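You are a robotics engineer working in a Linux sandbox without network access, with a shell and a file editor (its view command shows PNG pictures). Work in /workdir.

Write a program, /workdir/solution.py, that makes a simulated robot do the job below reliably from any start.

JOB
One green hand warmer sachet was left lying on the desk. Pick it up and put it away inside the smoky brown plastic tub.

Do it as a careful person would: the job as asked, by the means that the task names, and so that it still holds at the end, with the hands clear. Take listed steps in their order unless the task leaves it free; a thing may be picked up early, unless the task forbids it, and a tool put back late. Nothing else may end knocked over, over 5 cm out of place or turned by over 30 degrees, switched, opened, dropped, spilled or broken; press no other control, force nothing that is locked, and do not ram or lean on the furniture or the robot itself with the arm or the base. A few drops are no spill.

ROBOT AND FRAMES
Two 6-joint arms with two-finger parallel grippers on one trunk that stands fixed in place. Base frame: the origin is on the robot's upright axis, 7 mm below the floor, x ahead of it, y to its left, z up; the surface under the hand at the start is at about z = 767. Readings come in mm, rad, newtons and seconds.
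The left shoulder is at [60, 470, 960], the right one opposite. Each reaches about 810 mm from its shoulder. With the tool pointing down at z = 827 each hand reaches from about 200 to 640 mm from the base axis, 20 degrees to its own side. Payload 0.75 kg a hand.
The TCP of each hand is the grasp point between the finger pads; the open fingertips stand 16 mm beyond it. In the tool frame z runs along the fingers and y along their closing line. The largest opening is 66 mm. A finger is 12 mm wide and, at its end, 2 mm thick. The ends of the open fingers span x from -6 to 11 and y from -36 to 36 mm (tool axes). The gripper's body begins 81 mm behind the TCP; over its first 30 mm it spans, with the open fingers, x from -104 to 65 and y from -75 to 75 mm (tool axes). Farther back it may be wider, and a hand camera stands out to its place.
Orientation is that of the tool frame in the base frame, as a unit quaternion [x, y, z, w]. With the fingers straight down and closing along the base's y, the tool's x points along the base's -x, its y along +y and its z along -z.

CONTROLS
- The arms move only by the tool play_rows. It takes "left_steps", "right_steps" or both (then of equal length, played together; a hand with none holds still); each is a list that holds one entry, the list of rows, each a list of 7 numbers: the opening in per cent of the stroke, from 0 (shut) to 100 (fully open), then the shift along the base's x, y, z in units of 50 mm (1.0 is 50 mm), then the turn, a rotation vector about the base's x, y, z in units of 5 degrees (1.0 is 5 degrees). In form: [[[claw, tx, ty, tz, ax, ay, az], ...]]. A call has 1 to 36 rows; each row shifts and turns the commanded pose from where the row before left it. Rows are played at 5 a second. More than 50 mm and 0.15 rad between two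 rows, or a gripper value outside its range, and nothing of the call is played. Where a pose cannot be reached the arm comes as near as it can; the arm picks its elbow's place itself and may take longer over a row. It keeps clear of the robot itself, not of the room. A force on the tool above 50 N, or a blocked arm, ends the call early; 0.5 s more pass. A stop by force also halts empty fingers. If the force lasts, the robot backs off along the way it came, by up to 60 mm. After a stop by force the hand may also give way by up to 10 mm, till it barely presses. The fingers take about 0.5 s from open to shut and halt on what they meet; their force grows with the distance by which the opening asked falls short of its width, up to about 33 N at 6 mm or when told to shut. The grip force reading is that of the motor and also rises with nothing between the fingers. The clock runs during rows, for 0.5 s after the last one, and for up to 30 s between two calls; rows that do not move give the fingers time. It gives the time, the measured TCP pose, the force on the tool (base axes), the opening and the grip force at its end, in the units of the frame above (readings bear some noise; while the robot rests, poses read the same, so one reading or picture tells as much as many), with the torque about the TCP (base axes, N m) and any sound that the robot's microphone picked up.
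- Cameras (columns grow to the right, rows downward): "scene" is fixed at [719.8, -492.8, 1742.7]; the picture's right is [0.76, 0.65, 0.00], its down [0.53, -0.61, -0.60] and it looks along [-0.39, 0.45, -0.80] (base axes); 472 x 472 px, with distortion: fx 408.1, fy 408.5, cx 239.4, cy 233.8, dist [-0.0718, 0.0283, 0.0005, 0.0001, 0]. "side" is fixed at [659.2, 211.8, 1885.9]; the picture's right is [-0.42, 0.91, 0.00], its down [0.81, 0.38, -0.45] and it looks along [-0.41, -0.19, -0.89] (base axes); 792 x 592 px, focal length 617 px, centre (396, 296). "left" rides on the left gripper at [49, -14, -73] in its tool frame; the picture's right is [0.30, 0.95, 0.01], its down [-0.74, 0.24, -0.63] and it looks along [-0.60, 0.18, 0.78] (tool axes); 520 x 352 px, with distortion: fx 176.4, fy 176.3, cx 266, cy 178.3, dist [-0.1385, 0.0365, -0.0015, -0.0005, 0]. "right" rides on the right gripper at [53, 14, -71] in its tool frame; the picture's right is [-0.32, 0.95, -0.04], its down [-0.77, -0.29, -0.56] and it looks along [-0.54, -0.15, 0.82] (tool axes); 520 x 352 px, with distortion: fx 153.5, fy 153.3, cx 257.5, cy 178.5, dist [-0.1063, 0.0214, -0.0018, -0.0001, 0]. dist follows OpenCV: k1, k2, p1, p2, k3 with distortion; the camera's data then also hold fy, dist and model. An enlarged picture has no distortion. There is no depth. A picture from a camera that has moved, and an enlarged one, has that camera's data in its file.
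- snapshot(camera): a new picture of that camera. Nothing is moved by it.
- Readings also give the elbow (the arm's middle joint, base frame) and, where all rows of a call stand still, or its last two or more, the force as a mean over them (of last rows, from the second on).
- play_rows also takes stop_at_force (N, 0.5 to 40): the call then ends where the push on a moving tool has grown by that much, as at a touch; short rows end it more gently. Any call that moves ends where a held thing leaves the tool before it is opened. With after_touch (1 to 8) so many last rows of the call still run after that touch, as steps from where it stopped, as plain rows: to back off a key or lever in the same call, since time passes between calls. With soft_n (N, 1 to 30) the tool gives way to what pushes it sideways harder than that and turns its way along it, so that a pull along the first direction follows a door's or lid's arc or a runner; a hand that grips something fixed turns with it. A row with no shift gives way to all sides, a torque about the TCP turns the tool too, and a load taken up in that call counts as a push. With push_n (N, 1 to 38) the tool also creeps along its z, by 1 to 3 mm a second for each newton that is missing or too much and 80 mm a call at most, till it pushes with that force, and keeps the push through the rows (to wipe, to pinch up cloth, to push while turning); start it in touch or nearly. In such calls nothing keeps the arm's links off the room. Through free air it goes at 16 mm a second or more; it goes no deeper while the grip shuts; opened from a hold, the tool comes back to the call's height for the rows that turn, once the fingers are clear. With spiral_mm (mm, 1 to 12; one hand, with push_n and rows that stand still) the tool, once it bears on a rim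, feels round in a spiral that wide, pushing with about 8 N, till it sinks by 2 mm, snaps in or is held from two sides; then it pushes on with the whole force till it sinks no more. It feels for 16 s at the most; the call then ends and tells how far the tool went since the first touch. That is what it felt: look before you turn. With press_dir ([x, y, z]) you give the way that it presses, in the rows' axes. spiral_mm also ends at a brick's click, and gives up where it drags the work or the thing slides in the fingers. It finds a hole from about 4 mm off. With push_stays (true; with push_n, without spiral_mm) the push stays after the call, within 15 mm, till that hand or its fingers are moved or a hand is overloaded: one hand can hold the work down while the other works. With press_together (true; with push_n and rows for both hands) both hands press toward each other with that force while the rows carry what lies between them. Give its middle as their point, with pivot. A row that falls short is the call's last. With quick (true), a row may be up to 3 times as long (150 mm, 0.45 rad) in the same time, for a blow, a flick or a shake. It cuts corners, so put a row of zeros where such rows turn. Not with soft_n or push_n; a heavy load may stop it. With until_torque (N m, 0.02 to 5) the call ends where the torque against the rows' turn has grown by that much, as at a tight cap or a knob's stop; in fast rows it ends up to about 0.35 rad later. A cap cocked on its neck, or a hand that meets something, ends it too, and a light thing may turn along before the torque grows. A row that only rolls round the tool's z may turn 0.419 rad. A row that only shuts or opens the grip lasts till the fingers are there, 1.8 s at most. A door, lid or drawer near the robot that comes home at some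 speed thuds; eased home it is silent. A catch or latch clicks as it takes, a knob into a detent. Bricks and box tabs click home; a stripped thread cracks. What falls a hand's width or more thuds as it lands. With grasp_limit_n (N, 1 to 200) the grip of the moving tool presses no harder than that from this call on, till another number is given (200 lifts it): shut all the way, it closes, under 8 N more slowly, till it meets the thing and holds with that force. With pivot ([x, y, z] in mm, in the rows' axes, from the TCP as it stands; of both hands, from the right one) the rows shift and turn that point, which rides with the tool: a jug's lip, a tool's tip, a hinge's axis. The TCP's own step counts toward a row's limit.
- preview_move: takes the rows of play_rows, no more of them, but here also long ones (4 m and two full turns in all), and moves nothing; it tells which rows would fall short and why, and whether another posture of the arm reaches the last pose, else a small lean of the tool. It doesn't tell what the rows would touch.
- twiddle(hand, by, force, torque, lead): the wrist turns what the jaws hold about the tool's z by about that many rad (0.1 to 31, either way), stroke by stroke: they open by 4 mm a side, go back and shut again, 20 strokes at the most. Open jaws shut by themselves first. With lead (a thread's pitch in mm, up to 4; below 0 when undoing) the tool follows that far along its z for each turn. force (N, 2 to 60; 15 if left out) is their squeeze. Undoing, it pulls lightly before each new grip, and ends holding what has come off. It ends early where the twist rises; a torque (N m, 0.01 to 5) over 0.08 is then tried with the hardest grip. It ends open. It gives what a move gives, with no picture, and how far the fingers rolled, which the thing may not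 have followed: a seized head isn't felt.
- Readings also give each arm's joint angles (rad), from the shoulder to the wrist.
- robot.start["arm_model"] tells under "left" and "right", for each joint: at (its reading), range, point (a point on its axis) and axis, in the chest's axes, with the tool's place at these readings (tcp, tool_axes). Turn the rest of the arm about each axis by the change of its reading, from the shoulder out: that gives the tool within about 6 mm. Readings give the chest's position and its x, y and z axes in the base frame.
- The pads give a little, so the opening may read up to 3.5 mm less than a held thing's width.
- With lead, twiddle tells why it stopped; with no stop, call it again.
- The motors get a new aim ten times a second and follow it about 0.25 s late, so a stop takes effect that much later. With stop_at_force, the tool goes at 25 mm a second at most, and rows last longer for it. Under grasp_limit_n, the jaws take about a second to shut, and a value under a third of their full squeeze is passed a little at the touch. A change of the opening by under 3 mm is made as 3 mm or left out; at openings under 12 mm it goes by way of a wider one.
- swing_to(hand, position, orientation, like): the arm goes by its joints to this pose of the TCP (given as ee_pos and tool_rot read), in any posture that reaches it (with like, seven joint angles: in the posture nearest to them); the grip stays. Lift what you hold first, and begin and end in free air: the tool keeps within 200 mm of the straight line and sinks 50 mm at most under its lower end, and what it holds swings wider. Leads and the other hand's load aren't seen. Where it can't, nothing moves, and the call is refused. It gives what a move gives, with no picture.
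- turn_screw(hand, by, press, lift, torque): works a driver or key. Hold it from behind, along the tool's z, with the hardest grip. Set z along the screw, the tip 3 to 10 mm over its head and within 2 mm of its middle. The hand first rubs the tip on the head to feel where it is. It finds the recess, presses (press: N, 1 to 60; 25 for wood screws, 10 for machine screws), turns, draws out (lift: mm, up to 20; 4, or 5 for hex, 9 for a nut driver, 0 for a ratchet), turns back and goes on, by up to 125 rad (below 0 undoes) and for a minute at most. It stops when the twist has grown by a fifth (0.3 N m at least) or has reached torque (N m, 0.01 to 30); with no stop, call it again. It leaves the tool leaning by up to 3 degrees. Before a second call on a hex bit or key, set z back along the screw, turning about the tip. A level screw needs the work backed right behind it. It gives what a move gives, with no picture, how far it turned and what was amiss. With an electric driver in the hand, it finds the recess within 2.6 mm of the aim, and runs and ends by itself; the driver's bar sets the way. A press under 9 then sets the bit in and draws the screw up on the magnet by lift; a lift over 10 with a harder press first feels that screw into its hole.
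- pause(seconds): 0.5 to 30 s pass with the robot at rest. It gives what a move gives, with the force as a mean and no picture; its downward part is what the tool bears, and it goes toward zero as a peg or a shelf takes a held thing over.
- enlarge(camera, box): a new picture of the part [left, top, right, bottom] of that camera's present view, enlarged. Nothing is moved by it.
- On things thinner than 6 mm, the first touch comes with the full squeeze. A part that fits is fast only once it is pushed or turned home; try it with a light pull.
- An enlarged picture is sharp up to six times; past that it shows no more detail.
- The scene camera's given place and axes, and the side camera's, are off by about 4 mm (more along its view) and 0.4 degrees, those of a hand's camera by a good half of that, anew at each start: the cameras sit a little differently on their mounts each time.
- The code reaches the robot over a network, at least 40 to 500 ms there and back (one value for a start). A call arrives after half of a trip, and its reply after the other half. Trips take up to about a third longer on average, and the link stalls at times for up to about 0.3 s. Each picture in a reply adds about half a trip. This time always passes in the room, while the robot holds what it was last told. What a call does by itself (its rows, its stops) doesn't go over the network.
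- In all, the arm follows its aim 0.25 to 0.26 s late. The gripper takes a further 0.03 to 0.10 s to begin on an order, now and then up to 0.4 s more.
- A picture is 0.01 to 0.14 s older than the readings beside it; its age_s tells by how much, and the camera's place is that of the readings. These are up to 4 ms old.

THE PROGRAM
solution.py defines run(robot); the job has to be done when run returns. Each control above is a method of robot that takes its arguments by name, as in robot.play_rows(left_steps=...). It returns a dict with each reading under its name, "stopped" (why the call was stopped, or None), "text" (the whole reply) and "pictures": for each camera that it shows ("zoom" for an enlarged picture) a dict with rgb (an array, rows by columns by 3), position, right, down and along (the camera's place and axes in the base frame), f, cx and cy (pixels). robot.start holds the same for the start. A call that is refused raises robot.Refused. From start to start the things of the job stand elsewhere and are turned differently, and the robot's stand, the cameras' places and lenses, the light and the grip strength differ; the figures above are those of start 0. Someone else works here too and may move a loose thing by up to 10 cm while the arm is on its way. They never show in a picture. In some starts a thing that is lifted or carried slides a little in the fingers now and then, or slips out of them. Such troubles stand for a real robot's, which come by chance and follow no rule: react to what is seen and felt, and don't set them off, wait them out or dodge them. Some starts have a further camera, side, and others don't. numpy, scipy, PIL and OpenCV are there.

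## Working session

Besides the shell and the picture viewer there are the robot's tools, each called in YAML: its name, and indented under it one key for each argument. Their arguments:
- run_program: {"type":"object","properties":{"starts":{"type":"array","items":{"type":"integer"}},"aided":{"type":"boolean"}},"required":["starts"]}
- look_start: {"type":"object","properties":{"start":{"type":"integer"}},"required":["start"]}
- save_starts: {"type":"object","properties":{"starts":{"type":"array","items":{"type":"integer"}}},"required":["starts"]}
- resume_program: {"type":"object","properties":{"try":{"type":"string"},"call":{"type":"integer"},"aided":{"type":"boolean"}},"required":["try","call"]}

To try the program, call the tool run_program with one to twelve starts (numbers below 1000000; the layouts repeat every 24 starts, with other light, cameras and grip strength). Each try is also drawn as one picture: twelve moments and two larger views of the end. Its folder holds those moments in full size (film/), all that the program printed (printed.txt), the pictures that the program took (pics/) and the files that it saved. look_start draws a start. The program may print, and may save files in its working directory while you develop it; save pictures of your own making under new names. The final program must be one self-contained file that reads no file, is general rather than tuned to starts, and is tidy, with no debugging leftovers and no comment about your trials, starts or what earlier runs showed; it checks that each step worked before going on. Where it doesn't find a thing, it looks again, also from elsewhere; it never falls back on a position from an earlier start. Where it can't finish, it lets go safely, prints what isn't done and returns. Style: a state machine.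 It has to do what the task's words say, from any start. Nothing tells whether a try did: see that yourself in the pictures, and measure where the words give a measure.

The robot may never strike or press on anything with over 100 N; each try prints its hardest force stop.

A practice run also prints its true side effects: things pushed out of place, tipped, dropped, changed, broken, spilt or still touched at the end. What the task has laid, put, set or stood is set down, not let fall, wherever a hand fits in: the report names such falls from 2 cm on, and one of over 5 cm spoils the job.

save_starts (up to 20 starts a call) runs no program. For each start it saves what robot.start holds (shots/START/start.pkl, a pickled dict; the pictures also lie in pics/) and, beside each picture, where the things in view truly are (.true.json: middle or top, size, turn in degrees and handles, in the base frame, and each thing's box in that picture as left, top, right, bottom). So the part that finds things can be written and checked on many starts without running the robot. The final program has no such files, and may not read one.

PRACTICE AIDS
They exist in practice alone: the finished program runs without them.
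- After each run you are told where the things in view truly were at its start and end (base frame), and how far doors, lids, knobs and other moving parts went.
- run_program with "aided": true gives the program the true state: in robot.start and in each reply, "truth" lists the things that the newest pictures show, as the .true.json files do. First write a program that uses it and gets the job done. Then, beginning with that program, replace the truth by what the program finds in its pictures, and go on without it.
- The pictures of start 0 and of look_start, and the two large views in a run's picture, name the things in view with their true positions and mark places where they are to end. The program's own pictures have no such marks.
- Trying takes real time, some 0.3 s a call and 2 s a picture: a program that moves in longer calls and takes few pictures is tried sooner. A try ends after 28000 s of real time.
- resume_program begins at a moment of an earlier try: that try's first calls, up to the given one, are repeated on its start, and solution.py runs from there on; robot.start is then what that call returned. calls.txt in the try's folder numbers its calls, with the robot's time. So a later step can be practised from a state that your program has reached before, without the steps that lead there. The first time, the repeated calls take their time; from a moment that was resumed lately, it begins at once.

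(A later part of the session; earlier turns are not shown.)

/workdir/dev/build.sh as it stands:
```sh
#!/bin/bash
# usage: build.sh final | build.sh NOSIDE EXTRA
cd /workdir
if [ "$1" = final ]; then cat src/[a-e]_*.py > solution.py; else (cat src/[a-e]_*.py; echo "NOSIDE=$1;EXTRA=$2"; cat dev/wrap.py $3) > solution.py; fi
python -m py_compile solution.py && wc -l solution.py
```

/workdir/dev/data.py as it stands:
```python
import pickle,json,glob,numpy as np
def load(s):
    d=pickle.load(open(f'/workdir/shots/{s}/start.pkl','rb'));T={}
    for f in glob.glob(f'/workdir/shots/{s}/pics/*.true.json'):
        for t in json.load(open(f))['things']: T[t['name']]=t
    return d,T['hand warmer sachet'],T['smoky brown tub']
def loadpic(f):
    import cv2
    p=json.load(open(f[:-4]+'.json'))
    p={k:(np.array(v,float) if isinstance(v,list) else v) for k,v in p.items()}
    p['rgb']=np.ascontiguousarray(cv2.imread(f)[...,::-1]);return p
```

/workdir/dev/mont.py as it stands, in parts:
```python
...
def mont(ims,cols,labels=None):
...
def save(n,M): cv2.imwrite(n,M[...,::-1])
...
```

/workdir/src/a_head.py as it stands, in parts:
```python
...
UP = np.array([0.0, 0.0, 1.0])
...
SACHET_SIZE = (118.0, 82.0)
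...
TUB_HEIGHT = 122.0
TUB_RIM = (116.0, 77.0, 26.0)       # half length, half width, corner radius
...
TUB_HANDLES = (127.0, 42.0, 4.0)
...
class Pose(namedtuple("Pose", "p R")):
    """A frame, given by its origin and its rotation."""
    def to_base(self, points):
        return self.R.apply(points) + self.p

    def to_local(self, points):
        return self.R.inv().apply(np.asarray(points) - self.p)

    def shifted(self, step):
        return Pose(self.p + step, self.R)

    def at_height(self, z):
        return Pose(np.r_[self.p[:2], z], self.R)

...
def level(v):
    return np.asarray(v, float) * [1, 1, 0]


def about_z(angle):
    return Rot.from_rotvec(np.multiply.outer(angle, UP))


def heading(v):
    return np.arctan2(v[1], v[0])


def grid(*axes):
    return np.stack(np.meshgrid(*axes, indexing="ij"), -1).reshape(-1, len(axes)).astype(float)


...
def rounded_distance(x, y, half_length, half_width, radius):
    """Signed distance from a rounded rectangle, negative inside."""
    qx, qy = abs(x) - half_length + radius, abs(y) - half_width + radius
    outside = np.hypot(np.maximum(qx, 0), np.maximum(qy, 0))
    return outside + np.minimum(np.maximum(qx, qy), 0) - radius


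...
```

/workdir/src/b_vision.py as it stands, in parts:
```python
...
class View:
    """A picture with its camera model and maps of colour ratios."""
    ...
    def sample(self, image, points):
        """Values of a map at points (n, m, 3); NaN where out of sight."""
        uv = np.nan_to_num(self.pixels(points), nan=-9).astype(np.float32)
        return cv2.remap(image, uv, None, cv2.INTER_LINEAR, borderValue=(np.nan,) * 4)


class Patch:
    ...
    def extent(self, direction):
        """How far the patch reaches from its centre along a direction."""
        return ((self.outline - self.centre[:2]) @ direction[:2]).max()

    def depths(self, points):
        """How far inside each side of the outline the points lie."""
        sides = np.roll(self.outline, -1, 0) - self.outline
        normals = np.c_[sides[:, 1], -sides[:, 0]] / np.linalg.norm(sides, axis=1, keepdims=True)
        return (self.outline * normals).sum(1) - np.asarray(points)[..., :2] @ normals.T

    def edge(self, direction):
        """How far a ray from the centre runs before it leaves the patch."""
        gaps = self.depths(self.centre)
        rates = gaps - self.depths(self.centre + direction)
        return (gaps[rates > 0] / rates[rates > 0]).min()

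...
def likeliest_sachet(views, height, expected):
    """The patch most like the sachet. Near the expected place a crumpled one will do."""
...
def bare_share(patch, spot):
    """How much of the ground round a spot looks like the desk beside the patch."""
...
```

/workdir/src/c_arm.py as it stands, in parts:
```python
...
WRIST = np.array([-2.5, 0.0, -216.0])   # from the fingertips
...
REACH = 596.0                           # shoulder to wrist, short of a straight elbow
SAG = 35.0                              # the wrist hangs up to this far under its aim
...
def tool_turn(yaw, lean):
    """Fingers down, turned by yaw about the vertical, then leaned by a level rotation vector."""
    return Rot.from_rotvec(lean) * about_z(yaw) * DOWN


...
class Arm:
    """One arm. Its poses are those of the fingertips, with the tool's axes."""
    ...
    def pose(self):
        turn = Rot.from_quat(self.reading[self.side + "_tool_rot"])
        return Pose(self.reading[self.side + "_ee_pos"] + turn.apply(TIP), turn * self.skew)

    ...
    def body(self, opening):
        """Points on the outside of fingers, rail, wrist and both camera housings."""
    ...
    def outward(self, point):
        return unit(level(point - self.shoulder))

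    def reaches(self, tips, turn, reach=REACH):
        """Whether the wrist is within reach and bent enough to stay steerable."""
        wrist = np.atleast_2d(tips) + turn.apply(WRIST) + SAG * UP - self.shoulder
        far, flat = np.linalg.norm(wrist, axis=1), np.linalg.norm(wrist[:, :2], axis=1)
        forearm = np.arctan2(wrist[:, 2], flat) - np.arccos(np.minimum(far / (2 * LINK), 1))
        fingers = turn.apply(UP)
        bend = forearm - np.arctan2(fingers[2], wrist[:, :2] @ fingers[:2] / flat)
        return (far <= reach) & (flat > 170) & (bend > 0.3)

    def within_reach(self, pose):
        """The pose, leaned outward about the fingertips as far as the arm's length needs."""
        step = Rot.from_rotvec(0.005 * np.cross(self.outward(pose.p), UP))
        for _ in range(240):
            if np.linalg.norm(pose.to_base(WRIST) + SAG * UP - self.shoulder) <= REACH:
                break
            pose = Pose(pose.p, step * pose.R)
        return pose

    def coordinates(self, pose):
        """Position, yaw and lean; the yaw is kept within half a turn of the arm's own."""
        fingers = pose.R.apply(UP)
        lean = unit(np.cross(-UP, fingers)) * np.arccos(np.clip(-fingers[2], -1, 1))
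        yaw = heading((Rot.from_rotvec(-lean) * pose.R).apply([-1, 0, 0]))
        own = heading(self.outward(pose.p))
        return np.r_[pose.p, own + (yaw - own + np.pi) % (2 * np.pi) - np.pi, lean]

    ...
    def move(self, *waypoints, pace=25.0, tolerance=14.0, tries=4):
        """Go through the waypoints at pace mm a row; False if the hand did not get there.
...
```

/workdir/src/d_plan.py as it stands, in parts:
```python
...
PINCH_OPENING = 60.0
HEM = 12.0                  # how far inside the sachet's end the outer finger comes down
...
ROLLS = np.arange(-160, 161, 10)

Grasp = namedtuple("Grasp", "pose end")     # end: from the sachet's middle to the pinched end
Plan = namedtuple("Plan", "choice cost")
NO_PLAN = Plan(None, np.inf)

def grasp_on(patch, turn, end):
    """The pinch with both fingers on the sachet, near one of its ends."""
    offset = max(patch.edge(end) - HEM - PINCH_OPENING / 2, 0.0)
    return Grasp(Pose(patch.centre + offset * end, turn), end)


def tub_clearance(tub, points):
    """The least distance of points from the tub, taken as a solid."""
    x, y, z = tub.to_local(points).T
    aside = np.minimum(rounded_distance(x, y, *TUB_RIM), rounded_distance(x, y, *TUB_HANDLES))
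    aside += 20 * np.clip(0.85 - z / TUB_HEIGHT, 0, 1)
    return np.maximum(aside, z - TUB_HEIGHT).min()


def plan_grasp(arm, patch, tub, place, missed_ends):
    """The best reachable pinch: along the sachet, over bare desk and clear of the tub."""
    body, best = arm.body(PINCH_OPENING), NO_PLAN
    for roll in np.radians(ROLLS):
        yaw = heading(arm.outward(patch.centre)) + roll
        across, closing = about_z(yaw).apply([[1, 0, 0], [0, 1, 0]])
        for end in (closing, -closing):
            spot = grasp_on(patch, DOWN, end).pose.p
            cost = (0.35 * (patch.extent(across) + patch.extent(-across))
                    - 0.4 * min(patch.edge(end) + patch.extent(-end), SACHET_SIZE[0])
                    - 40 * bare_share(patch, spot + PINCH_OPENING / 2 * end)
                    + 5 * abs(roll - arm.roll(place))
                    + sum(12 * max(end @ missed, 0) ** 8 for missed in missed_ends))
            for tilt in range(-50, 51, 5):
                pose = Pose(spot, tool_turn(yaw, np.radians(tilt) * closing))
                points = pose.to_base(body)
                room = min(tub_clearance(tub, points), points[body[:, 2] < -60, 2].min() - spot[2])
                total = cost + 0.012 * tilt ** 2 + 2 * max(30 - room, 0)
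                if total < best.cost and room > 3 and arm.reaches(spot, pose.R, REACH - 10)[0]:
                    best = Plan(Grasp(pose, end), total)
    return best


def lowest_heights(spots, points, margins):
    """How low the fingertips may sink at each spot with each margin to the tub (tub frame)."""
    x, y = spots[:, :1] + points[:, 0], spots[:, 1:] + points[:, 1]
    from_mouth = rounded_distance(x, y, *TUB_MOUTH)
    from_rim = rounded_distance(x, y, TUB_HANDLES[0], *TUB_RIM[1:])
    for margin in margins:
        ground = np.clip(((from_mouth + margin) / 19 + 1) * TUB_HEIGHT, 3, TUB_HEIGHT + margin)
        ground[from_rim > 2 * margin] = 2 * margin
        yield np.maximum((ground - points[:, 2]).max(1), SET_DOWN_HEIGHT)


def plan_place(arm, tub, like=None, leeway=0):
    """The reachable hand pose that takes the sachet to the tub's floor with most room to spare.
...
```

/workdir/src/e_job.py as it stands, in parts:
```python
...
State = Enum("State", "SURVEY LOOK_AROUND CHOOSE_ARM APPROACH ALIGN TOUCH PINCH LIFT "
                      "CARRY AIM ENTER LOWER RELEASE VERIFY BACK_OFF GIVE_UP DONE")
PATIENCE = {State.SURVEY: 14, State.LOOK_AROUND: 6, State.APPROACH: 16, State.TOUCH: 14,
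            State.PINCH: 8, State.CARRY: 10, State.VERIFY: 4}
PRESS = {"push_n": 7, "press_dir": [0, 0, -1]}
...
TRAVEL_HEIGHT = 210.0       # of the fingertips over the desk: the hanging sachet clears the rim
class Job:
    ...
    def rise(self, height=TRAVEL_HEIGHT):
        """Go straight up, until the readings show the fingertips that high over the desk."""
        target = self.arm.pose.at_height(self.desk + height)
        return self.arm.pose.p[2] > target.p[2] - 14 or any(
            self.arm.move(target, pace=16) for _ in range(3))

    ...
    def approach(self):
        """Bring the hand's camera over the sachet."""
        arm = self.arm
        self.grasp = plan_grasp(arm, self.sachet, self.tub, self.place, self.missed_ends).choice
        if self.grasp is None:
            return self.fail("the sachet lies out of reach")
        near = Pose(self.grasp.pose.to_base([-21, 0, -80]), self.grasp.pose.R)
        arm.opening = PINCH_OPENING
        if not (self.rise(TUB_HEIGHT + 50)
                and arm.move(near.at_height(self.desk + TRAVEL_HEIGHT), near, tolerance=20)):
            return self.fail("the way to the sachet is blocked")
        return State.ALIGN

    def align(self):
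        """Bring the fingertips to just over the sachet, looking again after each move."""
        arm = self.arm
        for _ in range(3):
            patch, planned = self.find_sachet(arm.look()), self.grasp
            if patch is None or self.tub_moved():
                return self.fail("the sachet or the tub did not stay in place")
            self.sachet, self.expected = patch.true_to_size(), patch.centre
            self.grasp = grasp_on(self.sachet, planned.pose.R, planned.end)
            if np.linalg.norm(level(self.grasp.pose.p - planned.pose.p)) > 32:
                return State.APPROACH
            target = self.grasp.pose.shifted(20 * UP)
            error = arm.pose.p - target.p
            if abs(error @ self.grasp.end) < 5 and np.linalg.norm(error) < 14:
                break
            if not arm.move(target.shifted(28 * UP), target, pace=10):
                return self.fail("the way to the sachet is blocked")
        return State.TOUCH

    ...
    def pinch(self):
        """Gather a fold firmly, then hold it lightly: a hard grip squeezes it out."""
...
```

```bash
cd /workdir && python - <<'E'
import json,glob,numpy as np
for s in range(24):
    T={}
    for f in glob.glob(f'shots/{s}/pics/*.true.json'):
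        for t in json.load(open(f))['things']: T[t['name']]=t
    a=np.array(T['hand warmer sachet']['centre'])
    if s==0: print({k:{a:b for a,b in v.items() if a!='name'} for k,v in T.items() if k in('mug','smoky brown tub','hand warmer sachet')})
    print(s,[(k[:8],int(np.linalg.norm((v['centre']-a)[:2]))) for k,v in T.items() if 'centre' in v and v['centre'][2]>740 and 0<np.linalg.norm((v['centre']-a)[:2])<330])
E
```

```text
{'hand warmer sachet': {'centre': [446.0, -417.0, 771.0], 'size': [82.0, 118.0, 7.0], 'yaw': 78.0, 'tilt': 0, 'foot_top_z': [767.0, 774.0], 'box': [-1325, -555, -283, -7]}, 'smoky brown tub': {'centre': [368.0, -215.0, 828.0], 'size': [254.0, 150.0, 122.0], 'yaw': -160.0, 'tilt': 0, 'foot_top_z': [767.0, 889.0], 'box': [-1881, -1222, 11, 83]}}
0 [('smoky br', 216)]
1 [('smoky br', 216)]
2 []
3 [('smoky br', 207)]
4 [('smoky br', 230)]
5 [('smoky br', 239)]
6 [('smoky br', 238)]
7 [('smoky br', 220)]
8 [('smoky br', 179)]
9 [('smoky br', 256)]
10 [('smoky br', 207)]
11 [('smoky br', 175)]
12 [('smoky br', 314), ('mug', 190)]
13 [('smoky br', 257)]
14 [('smoky br', 212)]
15 [('smoky br', 219)]
16 [('smoky br', 237)]
17 [('smoky br', 168), ('lid', 327)]
18 [('smoky br', 207)]
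19 [('smoky br', 288)]
20 [('smoky br', 217)]
21 [('smoky br', 327), ('mug', 223)]
22 [('smoky br', 217)]
23 [('smoky br', 243)]
```

```bash
cd /workdir && cat > dev/ortho.py <<'E'
import sys; sys.path.insert(0,'dev')
from showfit import *
ims=[]
for s in range(24):
    d,a,t=load(s);p=d['pictures']['side'];v=View(p);c=np.array(a['centre'])
    g=grid(np.arange(260,-260,-2),np.arange(260,-260,-2),[0]).reshape(260,260,3)+c
    im=np.nan_to_num(v.sample(p['rgb'].astype(np.float32),g));im=np.clip(im*150/np.percentile(im,80),0,255).astype(np.uint8).copy()
    cv2.circle(im,(130,130),50,(255,0,0),1);ims.append(im)
save('dev/m.png',mont(ims,6,[str(s) for s in range(24)]))
E
python dev/ortho.py
```

```text
(no output)
```

View /workdir/dev/m.png

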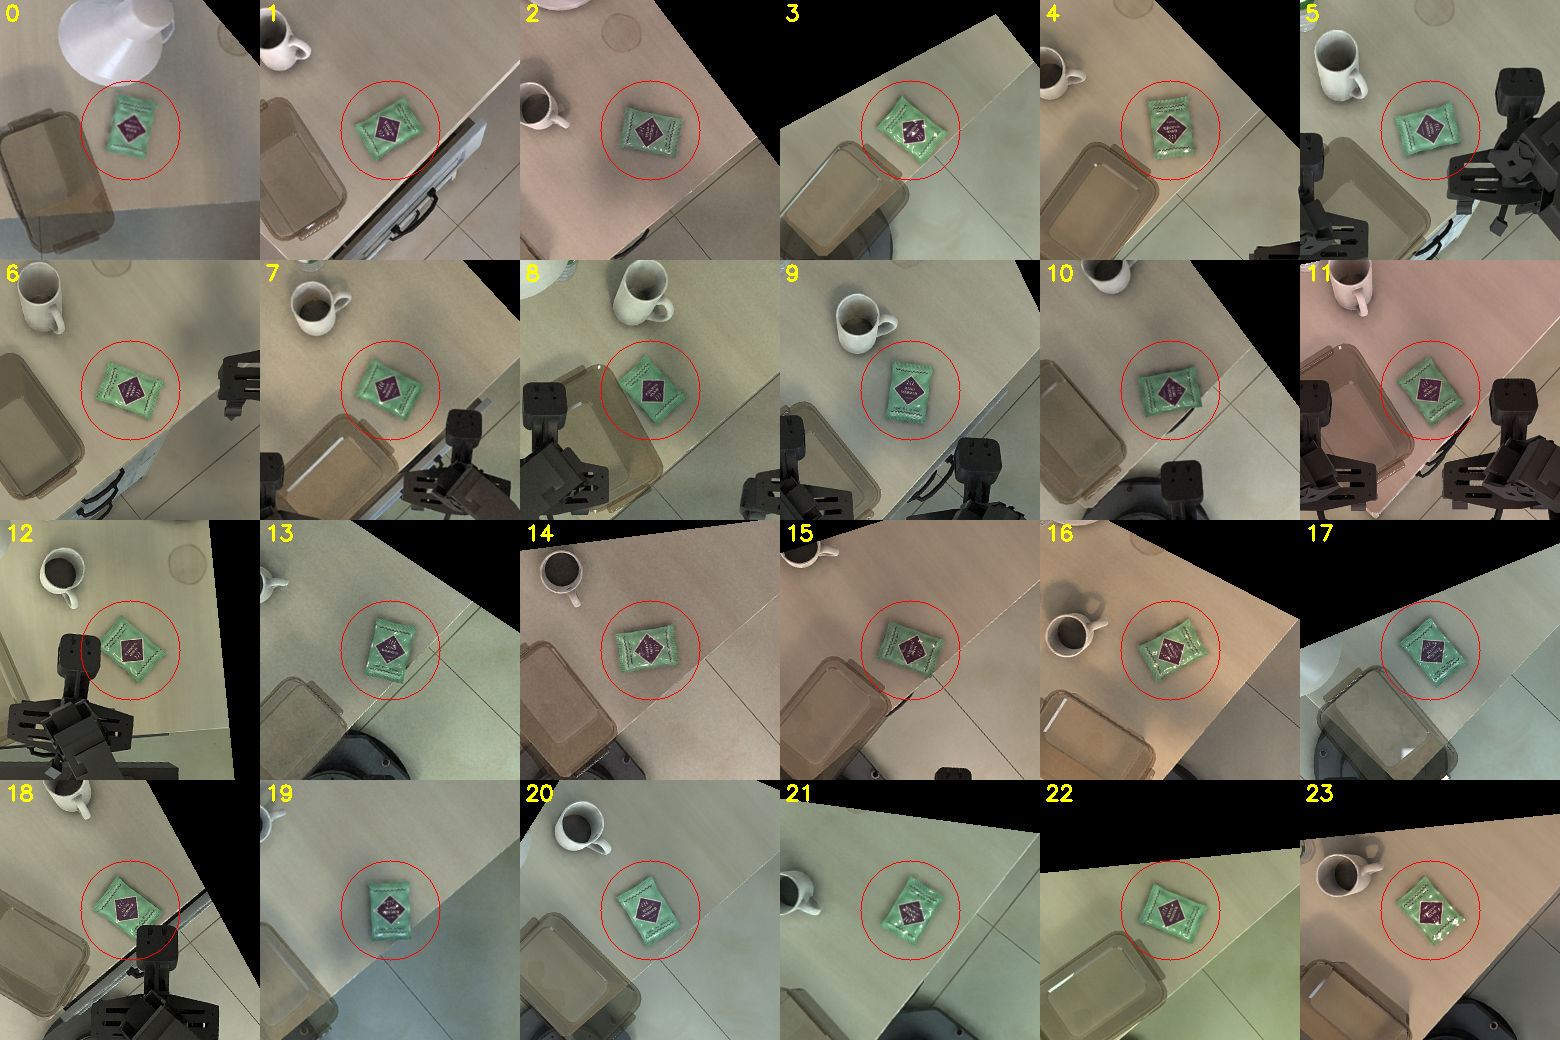

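```bash
cd /workdir && python - <<'E'
def rep(a,b):
    global s
    assert s.count(a)==1,(s.count(a),a);s=s.replace(a,b)
p='src/d_plan.py';s=open(p).read()
rep('''def tub_clearance(tub, points):
    """The least distance of points from the tub, taken as a solid."""
    x, y, z = tub.to_local(points).T
    aside = np.minimum(rounded_distance(x, y, *TUB_RIM), rounded_distance(x, y, *TUB_HANDLES))
    aside += 20 * np.clip(0.85 - z / TUB_HEIGHT, 0, 1)
    return np.maximum(aside, z - TUB_HEIGHT).min()
''','''def viewpoint(pinch):
    """The pose over a pinch, and so far aside that the fingers do not hide it from the camera."""
    x, _, z = pinch.R.inv().apply(UP)
    return Pose(pinch.to_base([min(-80 * x / z, -21), 0, -80]), pinch.R)


def tub_clearance(tub, points):
    """The least distance of points from the tub, taken as a block as wide as its rim."""
    x, y, z = tub.to_local(points).T
    aside = np.minimum(rounded_distance(x, y, *TUB_RIM), rounded_distance(x, y, *TUB_HANDLES))
    return np.maximum(aside, z - TUB_HEIGHT).min()
''')
rep('''    """The best reachable pinch: along the sachet, over bare desk and clear of the tub."""''','''    """The best reachable pinch: along the sachet, over bare desk, with a way down past the tub."""''')
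rep('''                points = pose.to_base(body)
                room = min(tub_clearance(tub, points), points[body[:, 2] < -60, 2].min() - spot[2])
                total = cost + 0.012 * tilt ** 2 + 2 * max(30 - room, 0)
                if total < best.cost and room > 3 and arm.reaches(spot, pose.R, REACH - 10)[0]:
''','''                points = np.vstack(np.linspace(pose.to_base(body), viewpoint(pose).to_base(body), 3))
                room = tub_clearance(tub, points)
                over_desk = pose.R.apply(body[body[:, 2] < -60])[:, 2].min()
                total = (cost + 0.012 * tilt ** 2 + 0.08 * max(45 - room, 0) ** 2
                         + 2 * max(30 - over_desk, 0))
                if total < best.cost and room > 10 and arm.reaches(spot, pose.R, REACH - 10)[0]:
''')
open(p,'w').write(s)
p='src/e_job.py';s=open(p).read()
rep('''        near = Pose(self.grasp.pose.to_base([-21, 0, -80]), self.grasp.pose.R)
        arm.opening = PINCH_OPENING
''','''        near, arm.opening = viewpoint(self.grasp.pose), PINCH_OPENING
''')
open(p,'w').write(s)
E
cat > dev/mc.py <<'E'
import sys,time,copy; sys.path.insert(0,'dev')
from data import *
exec(''.join(open(f).read() for f in sorted(glob.glob('src/*.py'))))
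np.set_printoptions(precision=0,suppress=True)
class R: pass
rng=np.random.default_rng(0)
for s in range(int(sys.argv[1]),int(sys.argv[2])):
    d,a,t=load(s);r=R();r.start=d;desk=t['foot_top_z'][0]
    tub=Pose(level(t['centre'])+desk*UP,about_z(np.radians(t['yaw'])))
    p0=likeliest_sachet([View(d['pictures']['side'])],desk+4,None)
    A=[(arm,*plan_place(arm,tub)) for arm in(Arm(r,'right'),Arm(r,'left'))]
    to=heading(tub.p-p0.centre);o=[]
    for k,(an,L) in enumerate([(0,0),(0,100),(.8,100),(-.8,100),(1.6,100),(-1.6,100),(3.14,100)]):
        p=copy.copy(p0)
        for l in np.arange(L,-1,-5):
            sh=l*np.array([np.cos(to+an),np.sin(to+an),0]);p.centre=p0.centre+sh;p.outline=p0.outline+sh[:2]
            if tub_clearance(tub,np.c_[p.outline,np.full(len(p.outline),desk)])>8: break
        res=[]
        for arm,pl,c in A:
            if pl is None: continue
            g,c2=plan_grasp(arm,p,tub,pl,[])
            if g is None: continue
            b=arm.body(60);room=tub_clearance(tub,np.vstack([g.pose.to_base(b),viewpoint(g.pose).to_base(b)]))
            ax=about_z(np.radians(a['yaw'])).apply([0,1,0]);off=np.degrees(np.arccos(min(abs(ax@g.end),1)))
            res.append((c+c2,'%s r%d t%d o%d'%(arm.side[0].upper(),min(room,99),np.degrees(np.linalg.norm(arm.coordinates(g.pose)[4:]))+.5,off)))
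        o.append(min(res)[1] if res else 'NONE')
    print(s,*o,sep=' | ',flush=True)
E
export OMP_NUM_THREADS=1; python dev/mc.py 0 12 > /tmp/a & python dev/mc.py 12 24 > /tmp/b; wait; cat /tmp/a /tmp/b
```

```text
0 | R r72 t0 o0 | R r42 t15 o0 | R r45 t15 o1 | R r45 t20 o0 | R r98 t0 o6 | R r90 t0 o2 | R r99 t0 o3
1 | R r48 t25 o16 | R r47 t35 o39 | R r39 t25 o40 | R r20 t50 o8 | R r81 t0 o16 | NONE | R r99 t25 o4
2 | R r99 t15 o7 | R r95 t20 o6 | R r99 t0 o2 | R r99 t35 o13 | R r99 t0 o5 | R r99 t45 o28 | R r99 t25 o1
3 | R r46 t15 o2 | R r39 t25 o9 | R r44 t30 o0 | R r36 t30 o8 | R r55 t0 o3 | R r56 t30 o42 | R r99 t0 o2
4 | R r44 t10 o1 | R r45 t25 o8 | R r40 t25 o3 | R r39 t30 o17 | R r73 t0 o4 | R r48 t40 o48 | R r99 t25 o29
5 | R r77 t15 o4 | R r45 t20 o88 | R r47 t5 o51 | R r33 t30 o32 | R r99 t0 o0 | R r48 t45 o8 | R r99 t30 o2
6 | R r81 t0 o3 | R r45 t20 o17 | R r46 t15 o1 | R r41 t20 o89 | R r93 t0 o2 | R r63 t30 o4 | R r99 t5 o4
7 | R r43 t30 o52 | R r25 t35 o28 | R r44 t35 o20 | R r20 t45 o57 | R r39 t15 o6 | L r33 t35 o22 | R r50 t25 o29
8 | R r67 t20 o28 | R r47 t25 o44 | R r45 t25 o3 | R r37 t35 o54 | R r64 t0 o0 | R r38 t50 o77 | R r76 t30 o13
9 | L r30 t40 o53 | R r55 t35 o3 | L r22 t25 o27 | L r11 t20 o50 | R r76 t0 o2 | L r16 t45 o51 | R r99 t30 o70
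10 | R r53 t0 o3 | R r41 t15 o69 | R r44 t15 o20 | R r38 t30 o70 | R r50 t0 o0 | R r69 t25 o3 | R r99 t0 o3
11 | R r49 t10 o4 | R r38 t25 o0 | R r46 t30 o0 | R r43 t35 o41 | R r50 t15 o1 | R r51 t30 o66 | R r99 t0 o3
12 | R r99 t0 o0 | R r43 t5 o3 | R r45 t0 o1 | R r76 t0 o3 | R r99 t0 o1 | R r99 t0 o5 | R r99 t0 o3
13 | R r58 t0 o3 | R r43 t25 o1 | R r43 t15 o0 | R r39 t30 o10 | R r44 t5 o0 | R r68 t30 o5 | R r99 t0 o3
14 | R r45 t20 o2 | R r49 t35 o76 | R r33 t15 o36 | R r35 t45 o36 | R r59 t0 o2 | R r61 t50 o11 | R r99 t20 o6
15 | R r38 t0 o10 | R r56 t20 o47 | R r33 t10 o1 | R r41 t20 o46 | R r53 t0 o1 | R r39 t30 o71 | R r89 t15 o0
16 | R r72 t30 o1 | R r36 t35 o38 | R r42 t25 o36 | R r32 t50 o18 | R r56 t5 o1 | NONE | R r99 t40 o5
17 | R r61 t20 o16 | R r35 t25 o13 | R r43 t30 o2 | R r36 t35 o43 | R r46 t0 o1 | R r37 t50 o55 | R r99 t20 o35
18 | R r49 t10 o3 | R r36 t30 o8 | R r39 t25 o0 | R r41 t35 o49 | R r45 t5 o0 | R r51 t25 o24 | R r99 t0 o3
19 | R r99 t15 o4 | R r64 t10 o3 | R r60 t0 o1 | R r99 t35 o19 | R r99 t0 o3 | R r99 t30 o46 | R r99 t0 o5
20 | R r99 t20 o8 | R r54 t35 o22 | R r44 t30 o0 | R r31 t40 o53 | R r58 t0 o2 | R r72 t40 o79 | R r99 t15 o18
21 | R r99 t20 o4 | R r62 t15 o2 | R r99 t0 o1 | R r92 t35 o1 | R r99 t0 o1 | R r99 t50 o33 | R r99 t35 o3
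22 | R r40 t30 o86 | R r34 t35 o74 | R r44 t35 o65 | NONE | R r52 t5 o0 | NONE | R r49 t30 o15
23 | R r44 t35 o45 | R r35 t35 o45 | R r43 t5 o0 | R r29 t50 o67 | R r66 t25 o12 | NONE | R r99 t40 o68
```

```bash
cd /workdir && python - <<'E'
def rep(a,b):
    global s
    assert s.count(a)==1,(s.count(a),a);s=s.replace(a,b)
p='src/d_plan.py';s=open(p).read()
a=s.index('def grasp_on(');b=s.index('def viewpoint(')
s=s[:a]+'''def grasp_on(arm, patch, turn, end):
    """The pinch with both fingers on the sachet near one of its ends, or as close as reach allows."""
    offset = max(patch.edge(end) - HEM - PINCH_OPENING / 2, 0.0)
    pose = Pose(patch.centre + offset * end, turn)
    shortfall = max(arm.stretch(pose) + 8 - REACH, 0)
    return Grasp(pose.shifted(-shortfall * arm.outward(pose.p)), end, shortfall)


'''+s[b:]
rep('''Grasp = namedtuple("Grasp", "pose end")     # end: from the sachet's middle to the pinched end''','''Grasp = namedtuple("Grasp", "pose end shortfall")   # end: the way to the sachet's pinched end''')
a=s.index('def plan_grasp(');b=s.index('def lowest_heights(')
s=s[:a]+'''def crowding(pinch, body, tub):
    """The cost of coming close to desk or tub, on the whole way down to a pinch."""
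    way = np.linspace(pinch.to_base(body), viewpoint(pinch).to_base(body), 3)
    from_tub = tub_clearance(tub, np.vstack(way))
    from_desk = pinch.R.apply(body[body[:, 2] < -60])[:, 2].min()
    if min(from_tub, from_desk) < 10:
        return np.inf
    return 0.08 * max(42 - from_tub, 0) ** 2 + 2 * max(30 - from_desk, 0)


def plan_grasp(arm, patch, tub, place, missed_ends):
    """The best reachable pinch: along the sachet, over bare desk and clear of the tub."""
    body, best = arm.body(PINCH_OPENING), NO_PLAN
    for roll in np.radians(ROLLS):
        yaw = heading(arm.outward(patch.centre)) + roll
        across, closing = about_z(yaw).apply([[1, 0, 0], [0, 1, 0]])
        for end in (closing, -closing):
            hold_cost = (0.35 * (patch.extent(across) + patch.extent(-across))
                         - 0.4 * min(patch.edge(end) + patch.extent(-end), SACHET_SIZE[0])
                         - 40 * bare_share(patch, patch.centre + (patch.edge(end) - HEM) * end)
                         + 5 * abs(roll - arm.roll(place))
                         + sum(12 * max(end @ missed, 0) ** 8 for missed in missed_ends))
            for tilt in range(-50, 51, 5):
                grasp = grasp_on(arm, patch, tool_turn(yaw, np.radians(tilt) * closing), end)
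                cost = hold_cost + 0.012 * tilt ** 2 + 2 * grasp.shortfall
                if cost < best.cost and patch.depths(grasp.pose.p).min() > HEM:
                    cost += crowding(grasp.pose, body, tub)
                    if cost < best.cost and arm.reaches(*grasp.pose)[0]:
                        best = Plan(grasp, cost)
    return best


'''+s[b:]
open(p,'w').write(s)
p='src/c_arm.py';s=open(p).read()
rep('''    def reaches(self, tips''','''    def stretch(self, pose):
        return np.linalg.norm(pose.to_base(WRIST) + SAG * UP - self.shoulder)

    def reaches(self, tips''')
rep("if np.linalg.norm(pose.to_base(WRIST) + SAG * UP - self.shoulder) <= REACH:","if self.stretch(pose) <= REACH:")
open(p,'w').write(s)
p='src/e_job.py';s=open(p).read()
rep("grasp_on(self.sachet, planned","grasp_on(arm, self.sachet, planned")
rep('''> 32:
                return State.APPROACH
''','''> 32:
                return State.CHOOSE_ARM if self.rise(TUB_HEIGHT + 50) else State.BACK_OFF
''')
rep('''        if not (self.rise(TUB_HEIGHT + 50)
                and arm.move(near.at_height(self.desk + TRAVEL_HEIGHT), near, tolerance=20)):
''','''        if not arm.move(near.at_height(self.desk + TRAVEL_HEIGHT), near, tolerance=20):
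''')
open(p,'w').write(s)
s=open('dev/mc.py').read().replace("+.5,off)))","+.5,off)+(' s%d'%g.shortfall if g.shortfall>1 else '')))").replace("'NONE'","'NONE%d'%np.linalg.norm(level(p.centre-A[0][0].shoulder))");open('dev/mc.py','w').write(s)
E
export OMP_NUM_THREADS=1; time (python dev/mc.py 0 12 > /tmp/a & python dev/mc.py 12 24 > /tmp/b; wait); cat /tmp/a /tmp/b | grep -E 'NONE| s[0-9]|L '
```

```text
1 | R r51 t20 o16 | R r36 t30 o29 | R r39 t25 o40 | R r33 t45 o18 s11 | R r81 t0 o16 | R r52 t50 o2 s13 | R r99 t25 o4
2 | R r99 t15 o7 | R r95 t20 o6 | R r99 t0 o2 | R r99 t40 o3 | R r99 t0 o5 | R r99 t40 o28 s9 | R r99 t30 o1
5 | R r77 t15 o4 | R r45 t20 o88 | R r40 t5 o41 | R r36 t35 o62 | R r99 t0 o0 | R r50 t40 o8 s2 | R r99 t30 o2 s1
7 | R r41 t30 o42 | R r24 t25 o28 | R r44 t35 o20 | R r17 t40 o57 s1 | R r39 t15 o6 | L r33 t35 o22 | R r50 t25 o29
8 | R r67 t20 o28 | R r47 t25 o44 | R r45 t25 o3 | R r37 t35 o54 | R r64 t0 o0 | R r35 t45 o77 s1 | R r99 t20 o23
9 | L r30 t40 o53 | R r55 t35 o3 | L r23 t20 o37 | L r16 t20 o70 | L r30 t40 o45 s1 | L r25 t40 o51 s8 | R r99 t35 o10
10 | R r53 t0 o3 | R r39 t10 o29 s2 | R r37 t10 o20 | R r38 t30 o70 | R r50 t0 o0 | R r69 t25 o3 | R r99 t0 o3
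13 | R r58 t0 o3 | R r43 t25 o1 | R r43 t15 o0 | R r39 t30 o10 | R r44 t5 o0 | R r64 t25 o5 s1 | R r99 t0 o3
14 | R r39 t15 o2 s1 | R r31 t25 o36 | R r33 t15 o36 | R r34 t40 o36 s2 | R r59 t0 o2 | R r62 t45 o11 s7 | R r99 t20 o6
15 | R r35 t5 o0 | R r38 t10 o47 | R r33 t10 o1 | R r37 t20 o36 | R r53 t0 o1 | R r28 t25 o31 s1 | R r89 t15 o0
16 | R r72 t30 o1 | R r34 t30 o38 | R r34 t0 o33 | R r30 t45 o18 s8 | R r56 t5 o1 | NONE782 | R r99 t40 o5
17 | R r51 t15 o16 | R r35 t25 o13 | R r38 t25 o2 | R r36 t35 o43 | R r46 t0 o1 | R r33 t45 o55 s4 | R r99 t20 o35
20 | L r27 t30 o20 s1 | R r44 t30 o2 s1 | R r44 t30 o0 | R r31 t40 o53 | R r58 t0 o2 | L r17 t35 o8 s5 | R r99 t15 o18
21 | R r99 t20 o4 | R r62 t15 o2 | R r99 t0 o1 | R r92 t35 o1 | R r99 t0 o1 | R r99 t45 o13 s11 | R r99 t30 o3
22 | R r40 t30 o86 | R r34 t35 o74 | R r44 t35 o65 | NONE711 | R r44 t0 o0 | R r31 t50 o84 s32 | R r49 t30 o15
23 | R r96 t30 o64 | R r35 t35 o45 | R r43 t5 o0 | R r33 t50 o67 | R r76 t20 o12 | L r30 t50 o8 s11 | R r99 t40 o58
real	0m45.075s
user	1m26.663s
sys	0m0.194s
```

```bash
cd /workdir && sed -i 's/planned.pose.p)) > 32:/planned.pose.p)) > 24:/; s/State.CARRY: 10/State.CARRY: 7/' src/e_job.py && cat > dev/x_tilt.py <<'E'
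_cr=crowding
def crowding(pinch,body,tub):
    return _cr(pinch,body,tub)+(150 if -pinch.R.apply(UP)[2]>np.cos(np.radians(44)) else 0)
E
dev/build.sh 1 0 dev/x_tilt.py
```

```text
943 solution.py
```

run_program:
  starts: [160,167,146,165]
  aided: true

```text
start 160: the program ran to its end; ended at 138 s after 66 calls; force stops 0; side effects: none; picture: runs/017_start160/film.png
truly, at the start (base frame, mm): hand warmer sachet middle [648.0, -113.0, 754.0], turned 29.0 degrees; smoky brown tub middle [471.0, 46.0, 812.0], turned 57.0 degrees
truly, at the end (base frame, mm): hand warmer sachet middle [481.0, 83.0, 762.0]; smoky brown tub middle [472.0, 51.0, 812.0], turned 58.0 degrees
truly, parts that move: side unit top drawer slides from 0 (shut) to 360 (open) mm: 0 at the start, 0 to 0 on the way, 0 at the end; desk fan speed dial turns from 0 (shut) to 120 (open) degrees: 0 at the start, 0 to 0 on the way, 0 at the end; desk fan vanes turns from 0 (shut) to 180 (open) degrees: 0 at the start, 0 to 0 on the way, 0 at the end; side unit middle drawer slides from 0 (shut) to 360 (open) mm: 0 at the start, 0 to 0 on the way, 0 at the end; desk lamp switch slides from 0 (shut) to 2 (open) mm: -0 at the start, -0 to -0 on the way, -0 at the end
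Done: the sachet lies in the tub.
sur cho R app ali cho R app ali cho R app ali cho R app ali tou pin lif car aim ent low 33 rel ver

start 167: the program ran to its end; ended at 169 s after 84 calls; force stops 0; side effects: none; picture: runs/017_start167/film.png
truly, at the start (base frame, mm): hand warmer sachet middle [599.0, -51.0, 763.0], turned 132.0 degrees; smoky brown tub middle [401.0, 91.0, 821.0], turned 51.0 degrees
truly, at the end (base frame, mm): hand warmer sachet middle [405.0, 145.0, 786.0]; smoky brown tub middle [401.0, 91.0, 821.0], turned 51.0 degrees
truly, parts that move: side unit top drawer slides from 0 (shut) to 360 (open) mm: 0 at the start, 0 to 0 on the way, 0 at the end; desk fan speed dial turns from 0 (shut) to 120 (open) degrees: 0 at the start, 0 to 0 on the way, 0 at the end; desk fan vanes turns from 0 (shut) to 180 (open) degrees: 0 at the start, 0 to 0 on the way, 0 at the end; side unit middle drawer slides from 0 (shut) to 360 (open) mm: 0 at the start, 0 to 0 on the way, 0 at the end; desk lamp switch slides from 0 (shut) to 2 (open) mm: -0 at the start, -0 to -0 on the way, -0 at the end
Done: the sachet lies in the tub.
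sur cho R app ali cho R app ali cho R app ali tou ali tou ali tou pin lif car aim ent low 37 rel ver

start 146: the program ran to its end; ended at 68 s after 41 calls; force stops 0; side effects: none; picture: runs/017_start146/film.png
truly, at the start (base frame, mm): hand warmer sachet middle [637.0, -189.0, 758.0], turned -11.0 degrees; smoky brown tub middle [397.0, 112.0, 816.0], turned -138.0 degrees
truly, at the end (base frame, mm): hand warmer sachet middle [419.0, 106.0, 780.0]; smoky brown tub middle [405.0, 114.0, 816.0], turned -138.0 degrees
truly, parts that move: side unit top drawer slides from 0 (shut) to 360 (open) mm: 0 at the start, 0 to 0 on the way, 0 at the end; desk fan speed dial turns from 0 (shut) to 120 (open) degrees: 0 at the start, 0 to 0 on the way, 0 at the end; desk fan vanes turns from 0 (shut) to 180 (open) degrees: 0 at the start, 0 to 0 on the way, 0 at the end; side unit middle drawer slides from 0 (shut) to 360 (open) mm: 36 at the start, 36 to 36 on the way, 36 at the end; desk lamp switch slides from 0 (shut) to 2 (open) mm: -0 at the start, -0 to -0 on the way, -0 at the end
Done: the sachet lies in the tub.
sur cho R app ali tou pin lif car aim ent low 28 rel ver

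start 165: the program ran to its end; ended at 101 s after 52 calls; force stops 0; side effects: none; picture: runs/017_start165/film.png
truly, at the start (base frame, mm): hand warmer sachet middle [609.0, -107.0, 773.0], turned 59.0 degrees; smoky brown tub middle [355.0, 100.0, 830.0], turned 42.0 degrees
truly, at the end (base frame, mm): hand warmer sachet middle [363.0, 123.0, 779.0]; smoky brown tub middle [355.0, 100.0, 830.0], turned 42.0 degrees; desk lamp middle [605.0, 392.0, 997.0], turned -38.0 degrees
truly, parts that move: side unit top drawer slides from 0 (shut) to 360 (open) mm: 0 at the start, 0 to 0 on the way, 0 at the end; desk fan speed dial turns from 0 (shut) to 120 (open) degrees: 0 at the start, 0 to 0 on the way, 0 at the end; desk fan vanes turns from 0 (shut) to 180 (open) degrees: 0 at the start, 0 to 0 on the way, 0 at the end; side unit middle drawer slides from 0 (shut) to 360 (open) mm: 0 at the start, 0 to 0 on the way, 0 at the end
Done: the sachet lies in the tub.
sur cho R app ali cho R app ali ! bac sur cho R app ali tou pin lif car aim ent low 28 rel ver
```

```bash
cd /workdir && for s in 160 167 165; do echo == $s; sed -n '1,/^PINCH/p' runs/017_start$s/log.txt | sed 's/F \[.*\] w [0-9.]* [0-9.]*//; s/T \[.*//; s/\[[^]]*\] ->//' | grep -v -E '^  tub|^CHOOSE|^APPROACH' | dev/sq 110; done
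```

```text
== 160
SURVEY
 sachet 1 [650.6 -114.3 764. ] share 0.88 tips [-671.9 -622.1]
 2 l 8 [284.2 471.9 1150.5] S [648 -113 754] 
 3 r 15.9 [645.7 -130.3 893.2] S [648 -113 754] 
 grasp [656. -128.3 764. ] [21.1 16.2 -42. 0. ] [0.4 -0.9 -0. ] err [-1.2 1.2 116.1]
ALIGN
 sachet 4 [670.4 -123.7 764. ] share 0.26 tips [7.8 -9.5]
 moved False 0.61/0.40[0 0]
 6 r 20.7 [657.2 -127.9 789] S [648 -113 754] 
 sachet 7 [634.1 -119.9 764. ] share 0.55 tips [-6.5 0.2]
 moved False 0.63/0.42[0 0]
 9 r 25.2 [658.5 -129 915] S [648 -113 754] 
 10 r 26.7 [659.9 -129.1 943.3] S [648 -113 754] 
 grasp [634.9 -121.9 764. ] [21.1 16.2 -42. 0. ] [0.4 -0.9 -0. ] err [33.7 -3.9 166. ]
 11 r 31.6 [632.6 -125.8 928.8] S [648 -113 754] 
 12 r 33.1 [632.6 -131.6 888.9] S [648 -113 754] 
 grasp [637.4 -122.5 764. ] [51.4 35.2 -28.1 0. ] [0.8 -0.6 -0. ] err [1.1 -1.7 111.8]
ALIGN
 sachet 13 [648.4 -108.5 764. ] share 0.43 tips [11.9 -6.1]
 moved False 0.63/0.41[0 0]
 15 r 37.8 [645.8 -123.8 793.1] S [648 -113 754] 
 sachet 16 [629.1 -124.4 764. ] share 0.56 tips [-3.4 17.8]
 moved False 0.63/0.41[0 0]
 18 r 42.3 [648 -123.7 914] S [648 -113 754] 
 19 r 43.9 [648.3 -122.8 944.1] S [648 -113 754] 
 grasp [633.1 -127.7 764. ] [51.4 35.2 -28.1 0. ] [0.8 -0.6 -0. ] err [20.8 12.3 166.9]
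 20 r 47.8 [631.9 -135.7 928.3] S [648 -113 754] 
 21 r 49.3 [633.1 -139.2 890.7] S [648 -113 754] 
 grasp [637.1 -128.9 764. ] [61.3 39.5 -21.6 0. ] [0.9 -0.5 -0. ] err [0.6 -2. 113.6]
ALIGN
 sachet 22 [644.9 -108.9 764. ] share 0.45 tips [9.6 -8.2]
 moved False 0.63/0.42[0 0]
 24 r 53.8 [636.2 -121.6 790.9] S [648 -113 754] 
 sachet 25 [627.8 -127.2 764. ] share 0.53 tips [-2.9 12.1]
 moved False 0.62/0.41[0 0]
 27 r 58.4 [635.5 -120 913.2] S [648 -113 754] 
 28 r 60 [639 -120.2 945.6] S [648 -113 754] 
 grasp [634.7 -131. 764. ] [61.3 39.5 -21.6 0. ] [0.9 -0.5 -0. ] err [8.7 19. 168.4]
 29 r 63.8 [631.7 -137.4 924.2] S [648 -113 754] 
 30 r 65.2 [629.7 -140.3 885.2] S [648 -113 754] 
 grasp [634.7 -131. 764. ] [61.1 39.4 -21.7 0. ] [0.9 -0.5 -0. ] err [-0.5 -1. 108.1]
ALIGN
 sachet 31 [641.2 -111.6 764. ] share 0.53 tips [14.6 -3.5]
 moved False 0.63/0.41[0 0]
 33 r 69.9 [640.9 -128.3 797.2] S [648 -113 754] 
 sachet 34 [629.7 -127.1 764. ] share 0.56 tips [-1.3 20.6]
 moved False 0.63/0.41[0 0]
 grasp [637.9 -131.7 764. ] [61.1 39.4 -21.7 0. ] [0.9 -0.5 -0. ] err [7.6 11.7 20.1]
TOUCH
 36 r 73.1 [640.2 -128.3 782.1] S [648 -113 754] 
 37 r 75.1 [640.7 -128.5 766.9] S [648 -113 755] 
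 38 r 77 [643.6 -126.5 764.4] S [650 -111 755] 
 39 r 79 [643.3 -123.4 764.8] S [651 -108 755] 
 sachet 40 [639.5 -108.8 751.9] share 0.74 tips [12.3 25.7]
PINCH
== 167
SURVEY
 sachet 1 [594.7 -62. 764. ] share 0.99 tips [-264.8 -243.9]
 2 l 7.7 [285.1 472 1149.9] S [599 -51 763] 
 3 r 12.7 [584.7 -68.4 894.9] S [599 -51 763] 
 grasp [595.6 -64.9 764. ] [17.3 13.4 -43. 0. ] [0.3 -1. -0. ] err [-1.8 -0.4 117.9]
ALIGN
 sachet 4 [608. -38.5 764. ] share 0.84 tips [1.6 15.8]
 moved False 0.55/0.35[0 0]
 6 r 16.3 [581.8 -71.1 907.6] S [599 -51 763] 
 7 r 18.1 [585.8 -66.6 944] S [599 -51 763] 
 grasp [608. -38.5 764. ] [17.3 13.4 -43. 0. ] [0.3 -1. -0. ] err [-13.2 -24.9 166.9]
 8 r 21.6 [603.9 -41.2 926.3] S [599 -51 763] 
 9 r 23.2 [598.6 -41.8 891] S [599 -51 763] 
 grasp [608. -38.5 764. ] [18.2 14.1 -42.7 0. ] [0.3 -0.9 -0. ] err [-0.3 -0.3 113.9]
ALIGN
 sachet 10 [616.1 -36.3 764. ] share 0.73 tips [13.3 17.5]
 moved False 0.52/0.36[0 0]
 12 r 27.8 [600.5 -40.4 790.5] S [646 -136 763] 
 sachet 13 [650.7 -140.3 764. ] share 1.14 tips [-22.4 -81.9]
 moved False 0.69/0.39[0 0]
 15 r 32.6 [601.4 -39.4 913.1] S [646 -136 763] 
 16 r 34.1 [602.3 -38.8 945.1] S [646 -136 763] 
 grasp [645.2 -144.9 766.5] [18.2 14.1 -42.7 0. ] [0.3 -0.9 -0. ] err [-34.1 109.1 165.4]
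 17 r 39.7 [651.3 -148.1 928.2] S [646 -136 763] 
 18 r 41.3 [651.7 -150.9 895.6] S [646 -136 763] 
 grasp [653.4 -139.2 766.5] [69.9 42.3 -15.4 0. ] [0.9 -0.3 -0. ] err [1.6 -2.7 116.1]
ALIGN
 sachet 19 [663.4 -125.1 764. ] share 0.67 tips [6.7 15. ]
 moved False 0.75/0.47[0 0]
 21 r 46.2 [656.5 -137.6 791.9] S [646 -136 763] 
 sachet 22 [648. -138.3 764. ] share 0.95 tips [10.1 13.2]
 moved False 0.74/0.48[0 0]
 24 r 50.4 [645.3 -143.9 795.4] S [637 -138 764] 
 sachet 25 [638.4 -142.3 764. ] share 0.93 tips [10.3 13.5]
 moved False 0.75/0.47[0 0]
 27 r 54.5 [636.3 -151.5 799.8] S [635 -138 764] 
 grasp [639.1 -142.5 764. ] [69.9 42.3 -15.4 0. ] [0.9 -0.3 -0. ] err [0.5 0.1 22.8]
TOUCH
 28 r 56.6 [635.9 -151.5 786.8] S [635 -138 764] 
 29 r 58.5 [636.7 -149.7 779.8] S [638 -137 764] 
 30 r 60.5 [637.7 -148.9 779.3] S [639 -136 764] 
 sachet 31 [631. -152.9 766.5] share 0.66 tips [3.7 1.1]
 32 r 63.6 [633 -153.2 804.5] S [638 -138 764] 
 33 r 65.4 [636.1 -149.8 840.3] S [638 -138 764] 
ALIGN
 sachet 34 [640.7 -141.2 766.5] share 0.87 tips [16.2 11.5]
 moved False 0.76/0.48[0 0]
 36 r 69.1 [647.9 -148.8 833.7] S [638 -138 764] 
 37 r 70.9 [640.6 -153.4 795.9] S [638 -138 764] 
 sachet 38 [636.4 -148.7 766.5] share 0.84 tips [9.9 12.9]
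 moved False 0.75/0.47[0 0]
 grasp [637.3 -149. 766.5] [69.9 42.3 -15.4 0. ] [0.9 -0.3 -0. ] err [6.4 4.5 16.3]
TOUCH
 40 r 74.4 [640.1 -153.8 781.4] S [638 -138 764] 
 41 r 76.5 [644.5 -152.6 779.5] S [642 -136 764] 
 42 r 78.5 [648.4 -154.1 779.3] S [646 -138 764] 
 sachet 43 [636.5 -155.1 766.4] share 0.64 tips [-2.3 6.9]
 44 r 81.5 [639.7 -156.6 802] S [642 -138 764] 
 45 r 83.4 [648.1 -151.7 842.5] S [642 -138 764] 
ALIGN
 sachet 46 [645.8 -140.6 766.4] share 0.83 tips [10.1 17.1]
 moved False 0.75/0.48[0 0]
 48 r 87 [653.6 -151.9 834.4] S [642 -138 764] 
 49 r 89 [646.3 -153.8 795.6] S [642 -138 764] 
 sachet 50 [640.1 -148.9 766.4] share 0.84 tips [7.8 14.1]
 moved False 0.75/0.48[0 0]
 52 r 93.2 [637.5 -155.5 799.5] S [642 -138 764] 
 sachet 53 [639.3 -149.2 766.4] share 0.86 tips [12.2 10.5]
 moved False 0.74/0.48[0 0]
 grasp [640.2 -149.6 766.4] [69.9 42.3 -15.4 0. ] [0.9 -0.3 -0. ] err [0.7 3.1 20.1]
TOUCH
 55 r 96.9 [637.2 -155.5 786.9] S [642 -138 764] 
 56 r 98.9 [637.6 -155.3 778.1] S [642 -139 764] 
 57 r 101 [638.5 -155 777.9] S [643 -138 764] 
 sachet 58 [633.7 -154.4 765. ] share 0.68 tips [3.4 4.5]
PINCH
== 165
SURVEY
 sachet 1 [599.8 -104.7 764. ] share 1.02 tips [-226.6 -218.4]
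 2 l 6.9 [286.3 473.1 1149.2] S [609 -107 773] 
 3 r 11.5 [609.3 -122.2 892.5] S [609 -107 773] 
 grasp [616.8 -112.9 764. ] [64.1 40.5 -19.7 0. ] [0.9 -0.4 -0. ] err [-3.6 -0.6 115.4]
ALIGN
 sachet 4 [630.3 -98.2 764. ] share 0.66 tips [14.5 -7.9]
 moved False 0.70/0.38[0 0]
 6 r 14.1 [607.8 -122.8 911.5] S [609 -107 773] 
 7 r 15.7 [611.3 -122.2 943.5] S [609 -107 773] 
 grasp [639.5 -102.6 764. ] [64.1 40.5 -19.7 0. ] [0.9 -0.4 -0. ] err [-24.3 -10.9 166.4]
 8 r 19.2 [604.4 -89.4 926.4] S [609 -107 773] 
 9 r 20.6 [601 -87 889] S [609 -107 773] 
 grasp [606.8 -80.5 764. ] [53.1 36. -27. 0. ] [-0.8 0.6 0. ] err [0. 1.1 111.9]
ALIGN
 sachet 10 [644. -103.4 764. ] share 0.54 tips [15.4 -6.3]
 moved False 0.71/0.38[0 0]
 12 r 24.5 [612.6 -97.2 791.7] S [671 -117 773] 
 sachet 13 None
 FAIL the sachet or the tub did not stay in place
 grasp [625.9 -89.8 764. ] [53.1 36. -27. 0. ] [-0.8 0.6 0. ] err [-7.8 0.2 14.5]
BACK_OFF
 14 r 26.2 [613.3 -97.8 790.5] S [664 -113 773] 
 15 r 29.9 [617.1 -95.7 951.6] S [659 -114 773] 
 16 r 31.2 [613.7 -96.3 983.7] S [659 -114 773] 
 17 r 36.2 [289.6 -470.9 1185.2] S [659 -114 773] 
SURVEY
 sachet 18 [651. -112.3 764. ] share 1.03 tips [-481.1 -432.9]
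 19 r 45.9 [651.9 -134.5 886.9] S [659 -114 773] 
 grasp [665.5 -124. 764. ] [51.2 35.1 -28.2 0. ] [0.8 -0.6 -0. ] err [-7.6 -3. 109.9]
ALIGN
 sachet 20 [680.3 -114. 764. ] share 0.80 tips [16.5 -5.5]
 moved False 0.70/0.38[0 0]
 22 r 49.9 [676.8 -126.2 792.6] S [659 -115 773] 
 sachet 23 [672.3 -107.2 764. ] share 1.27 tips [22.5 44.6]
 moved False 0.70/0.38[0 0]
 grasp [680. -127.7 769.4] [51.2 35.1 -28.2 0. ] [0.8 -0.6 -0. ] err [2.5 8.9 9.9]
TOUCH
 25 r 52.5 [678.1 -122.3 787.9] S [662 -116 773] 
 26 r 54.3 [682 -125.3 787.8] S [663 -115 773] 
 sachet 27 [666.7 -130.7 774.8] share 0.74 tips [5.7 5.9]
PINCH
```

```bash
cd /workdir && python - <<'E'
p='src/d_plan.py';s=open(p).read()
s=s.replace('''"""The pose over a pinch, and so far aside that the fingers do not hide it from the camera."""''','''"""The pose as straight over a pinch as still lets the hand's camera see the whole sachet."""''')
s=s.replace("min(-80 * x / z, -21)","np.clip(-80 * x / z, -36, -21)")
open(p,'w').write(s)
E
dev/build.sh 0 0
```

```text
940 solution.py
```

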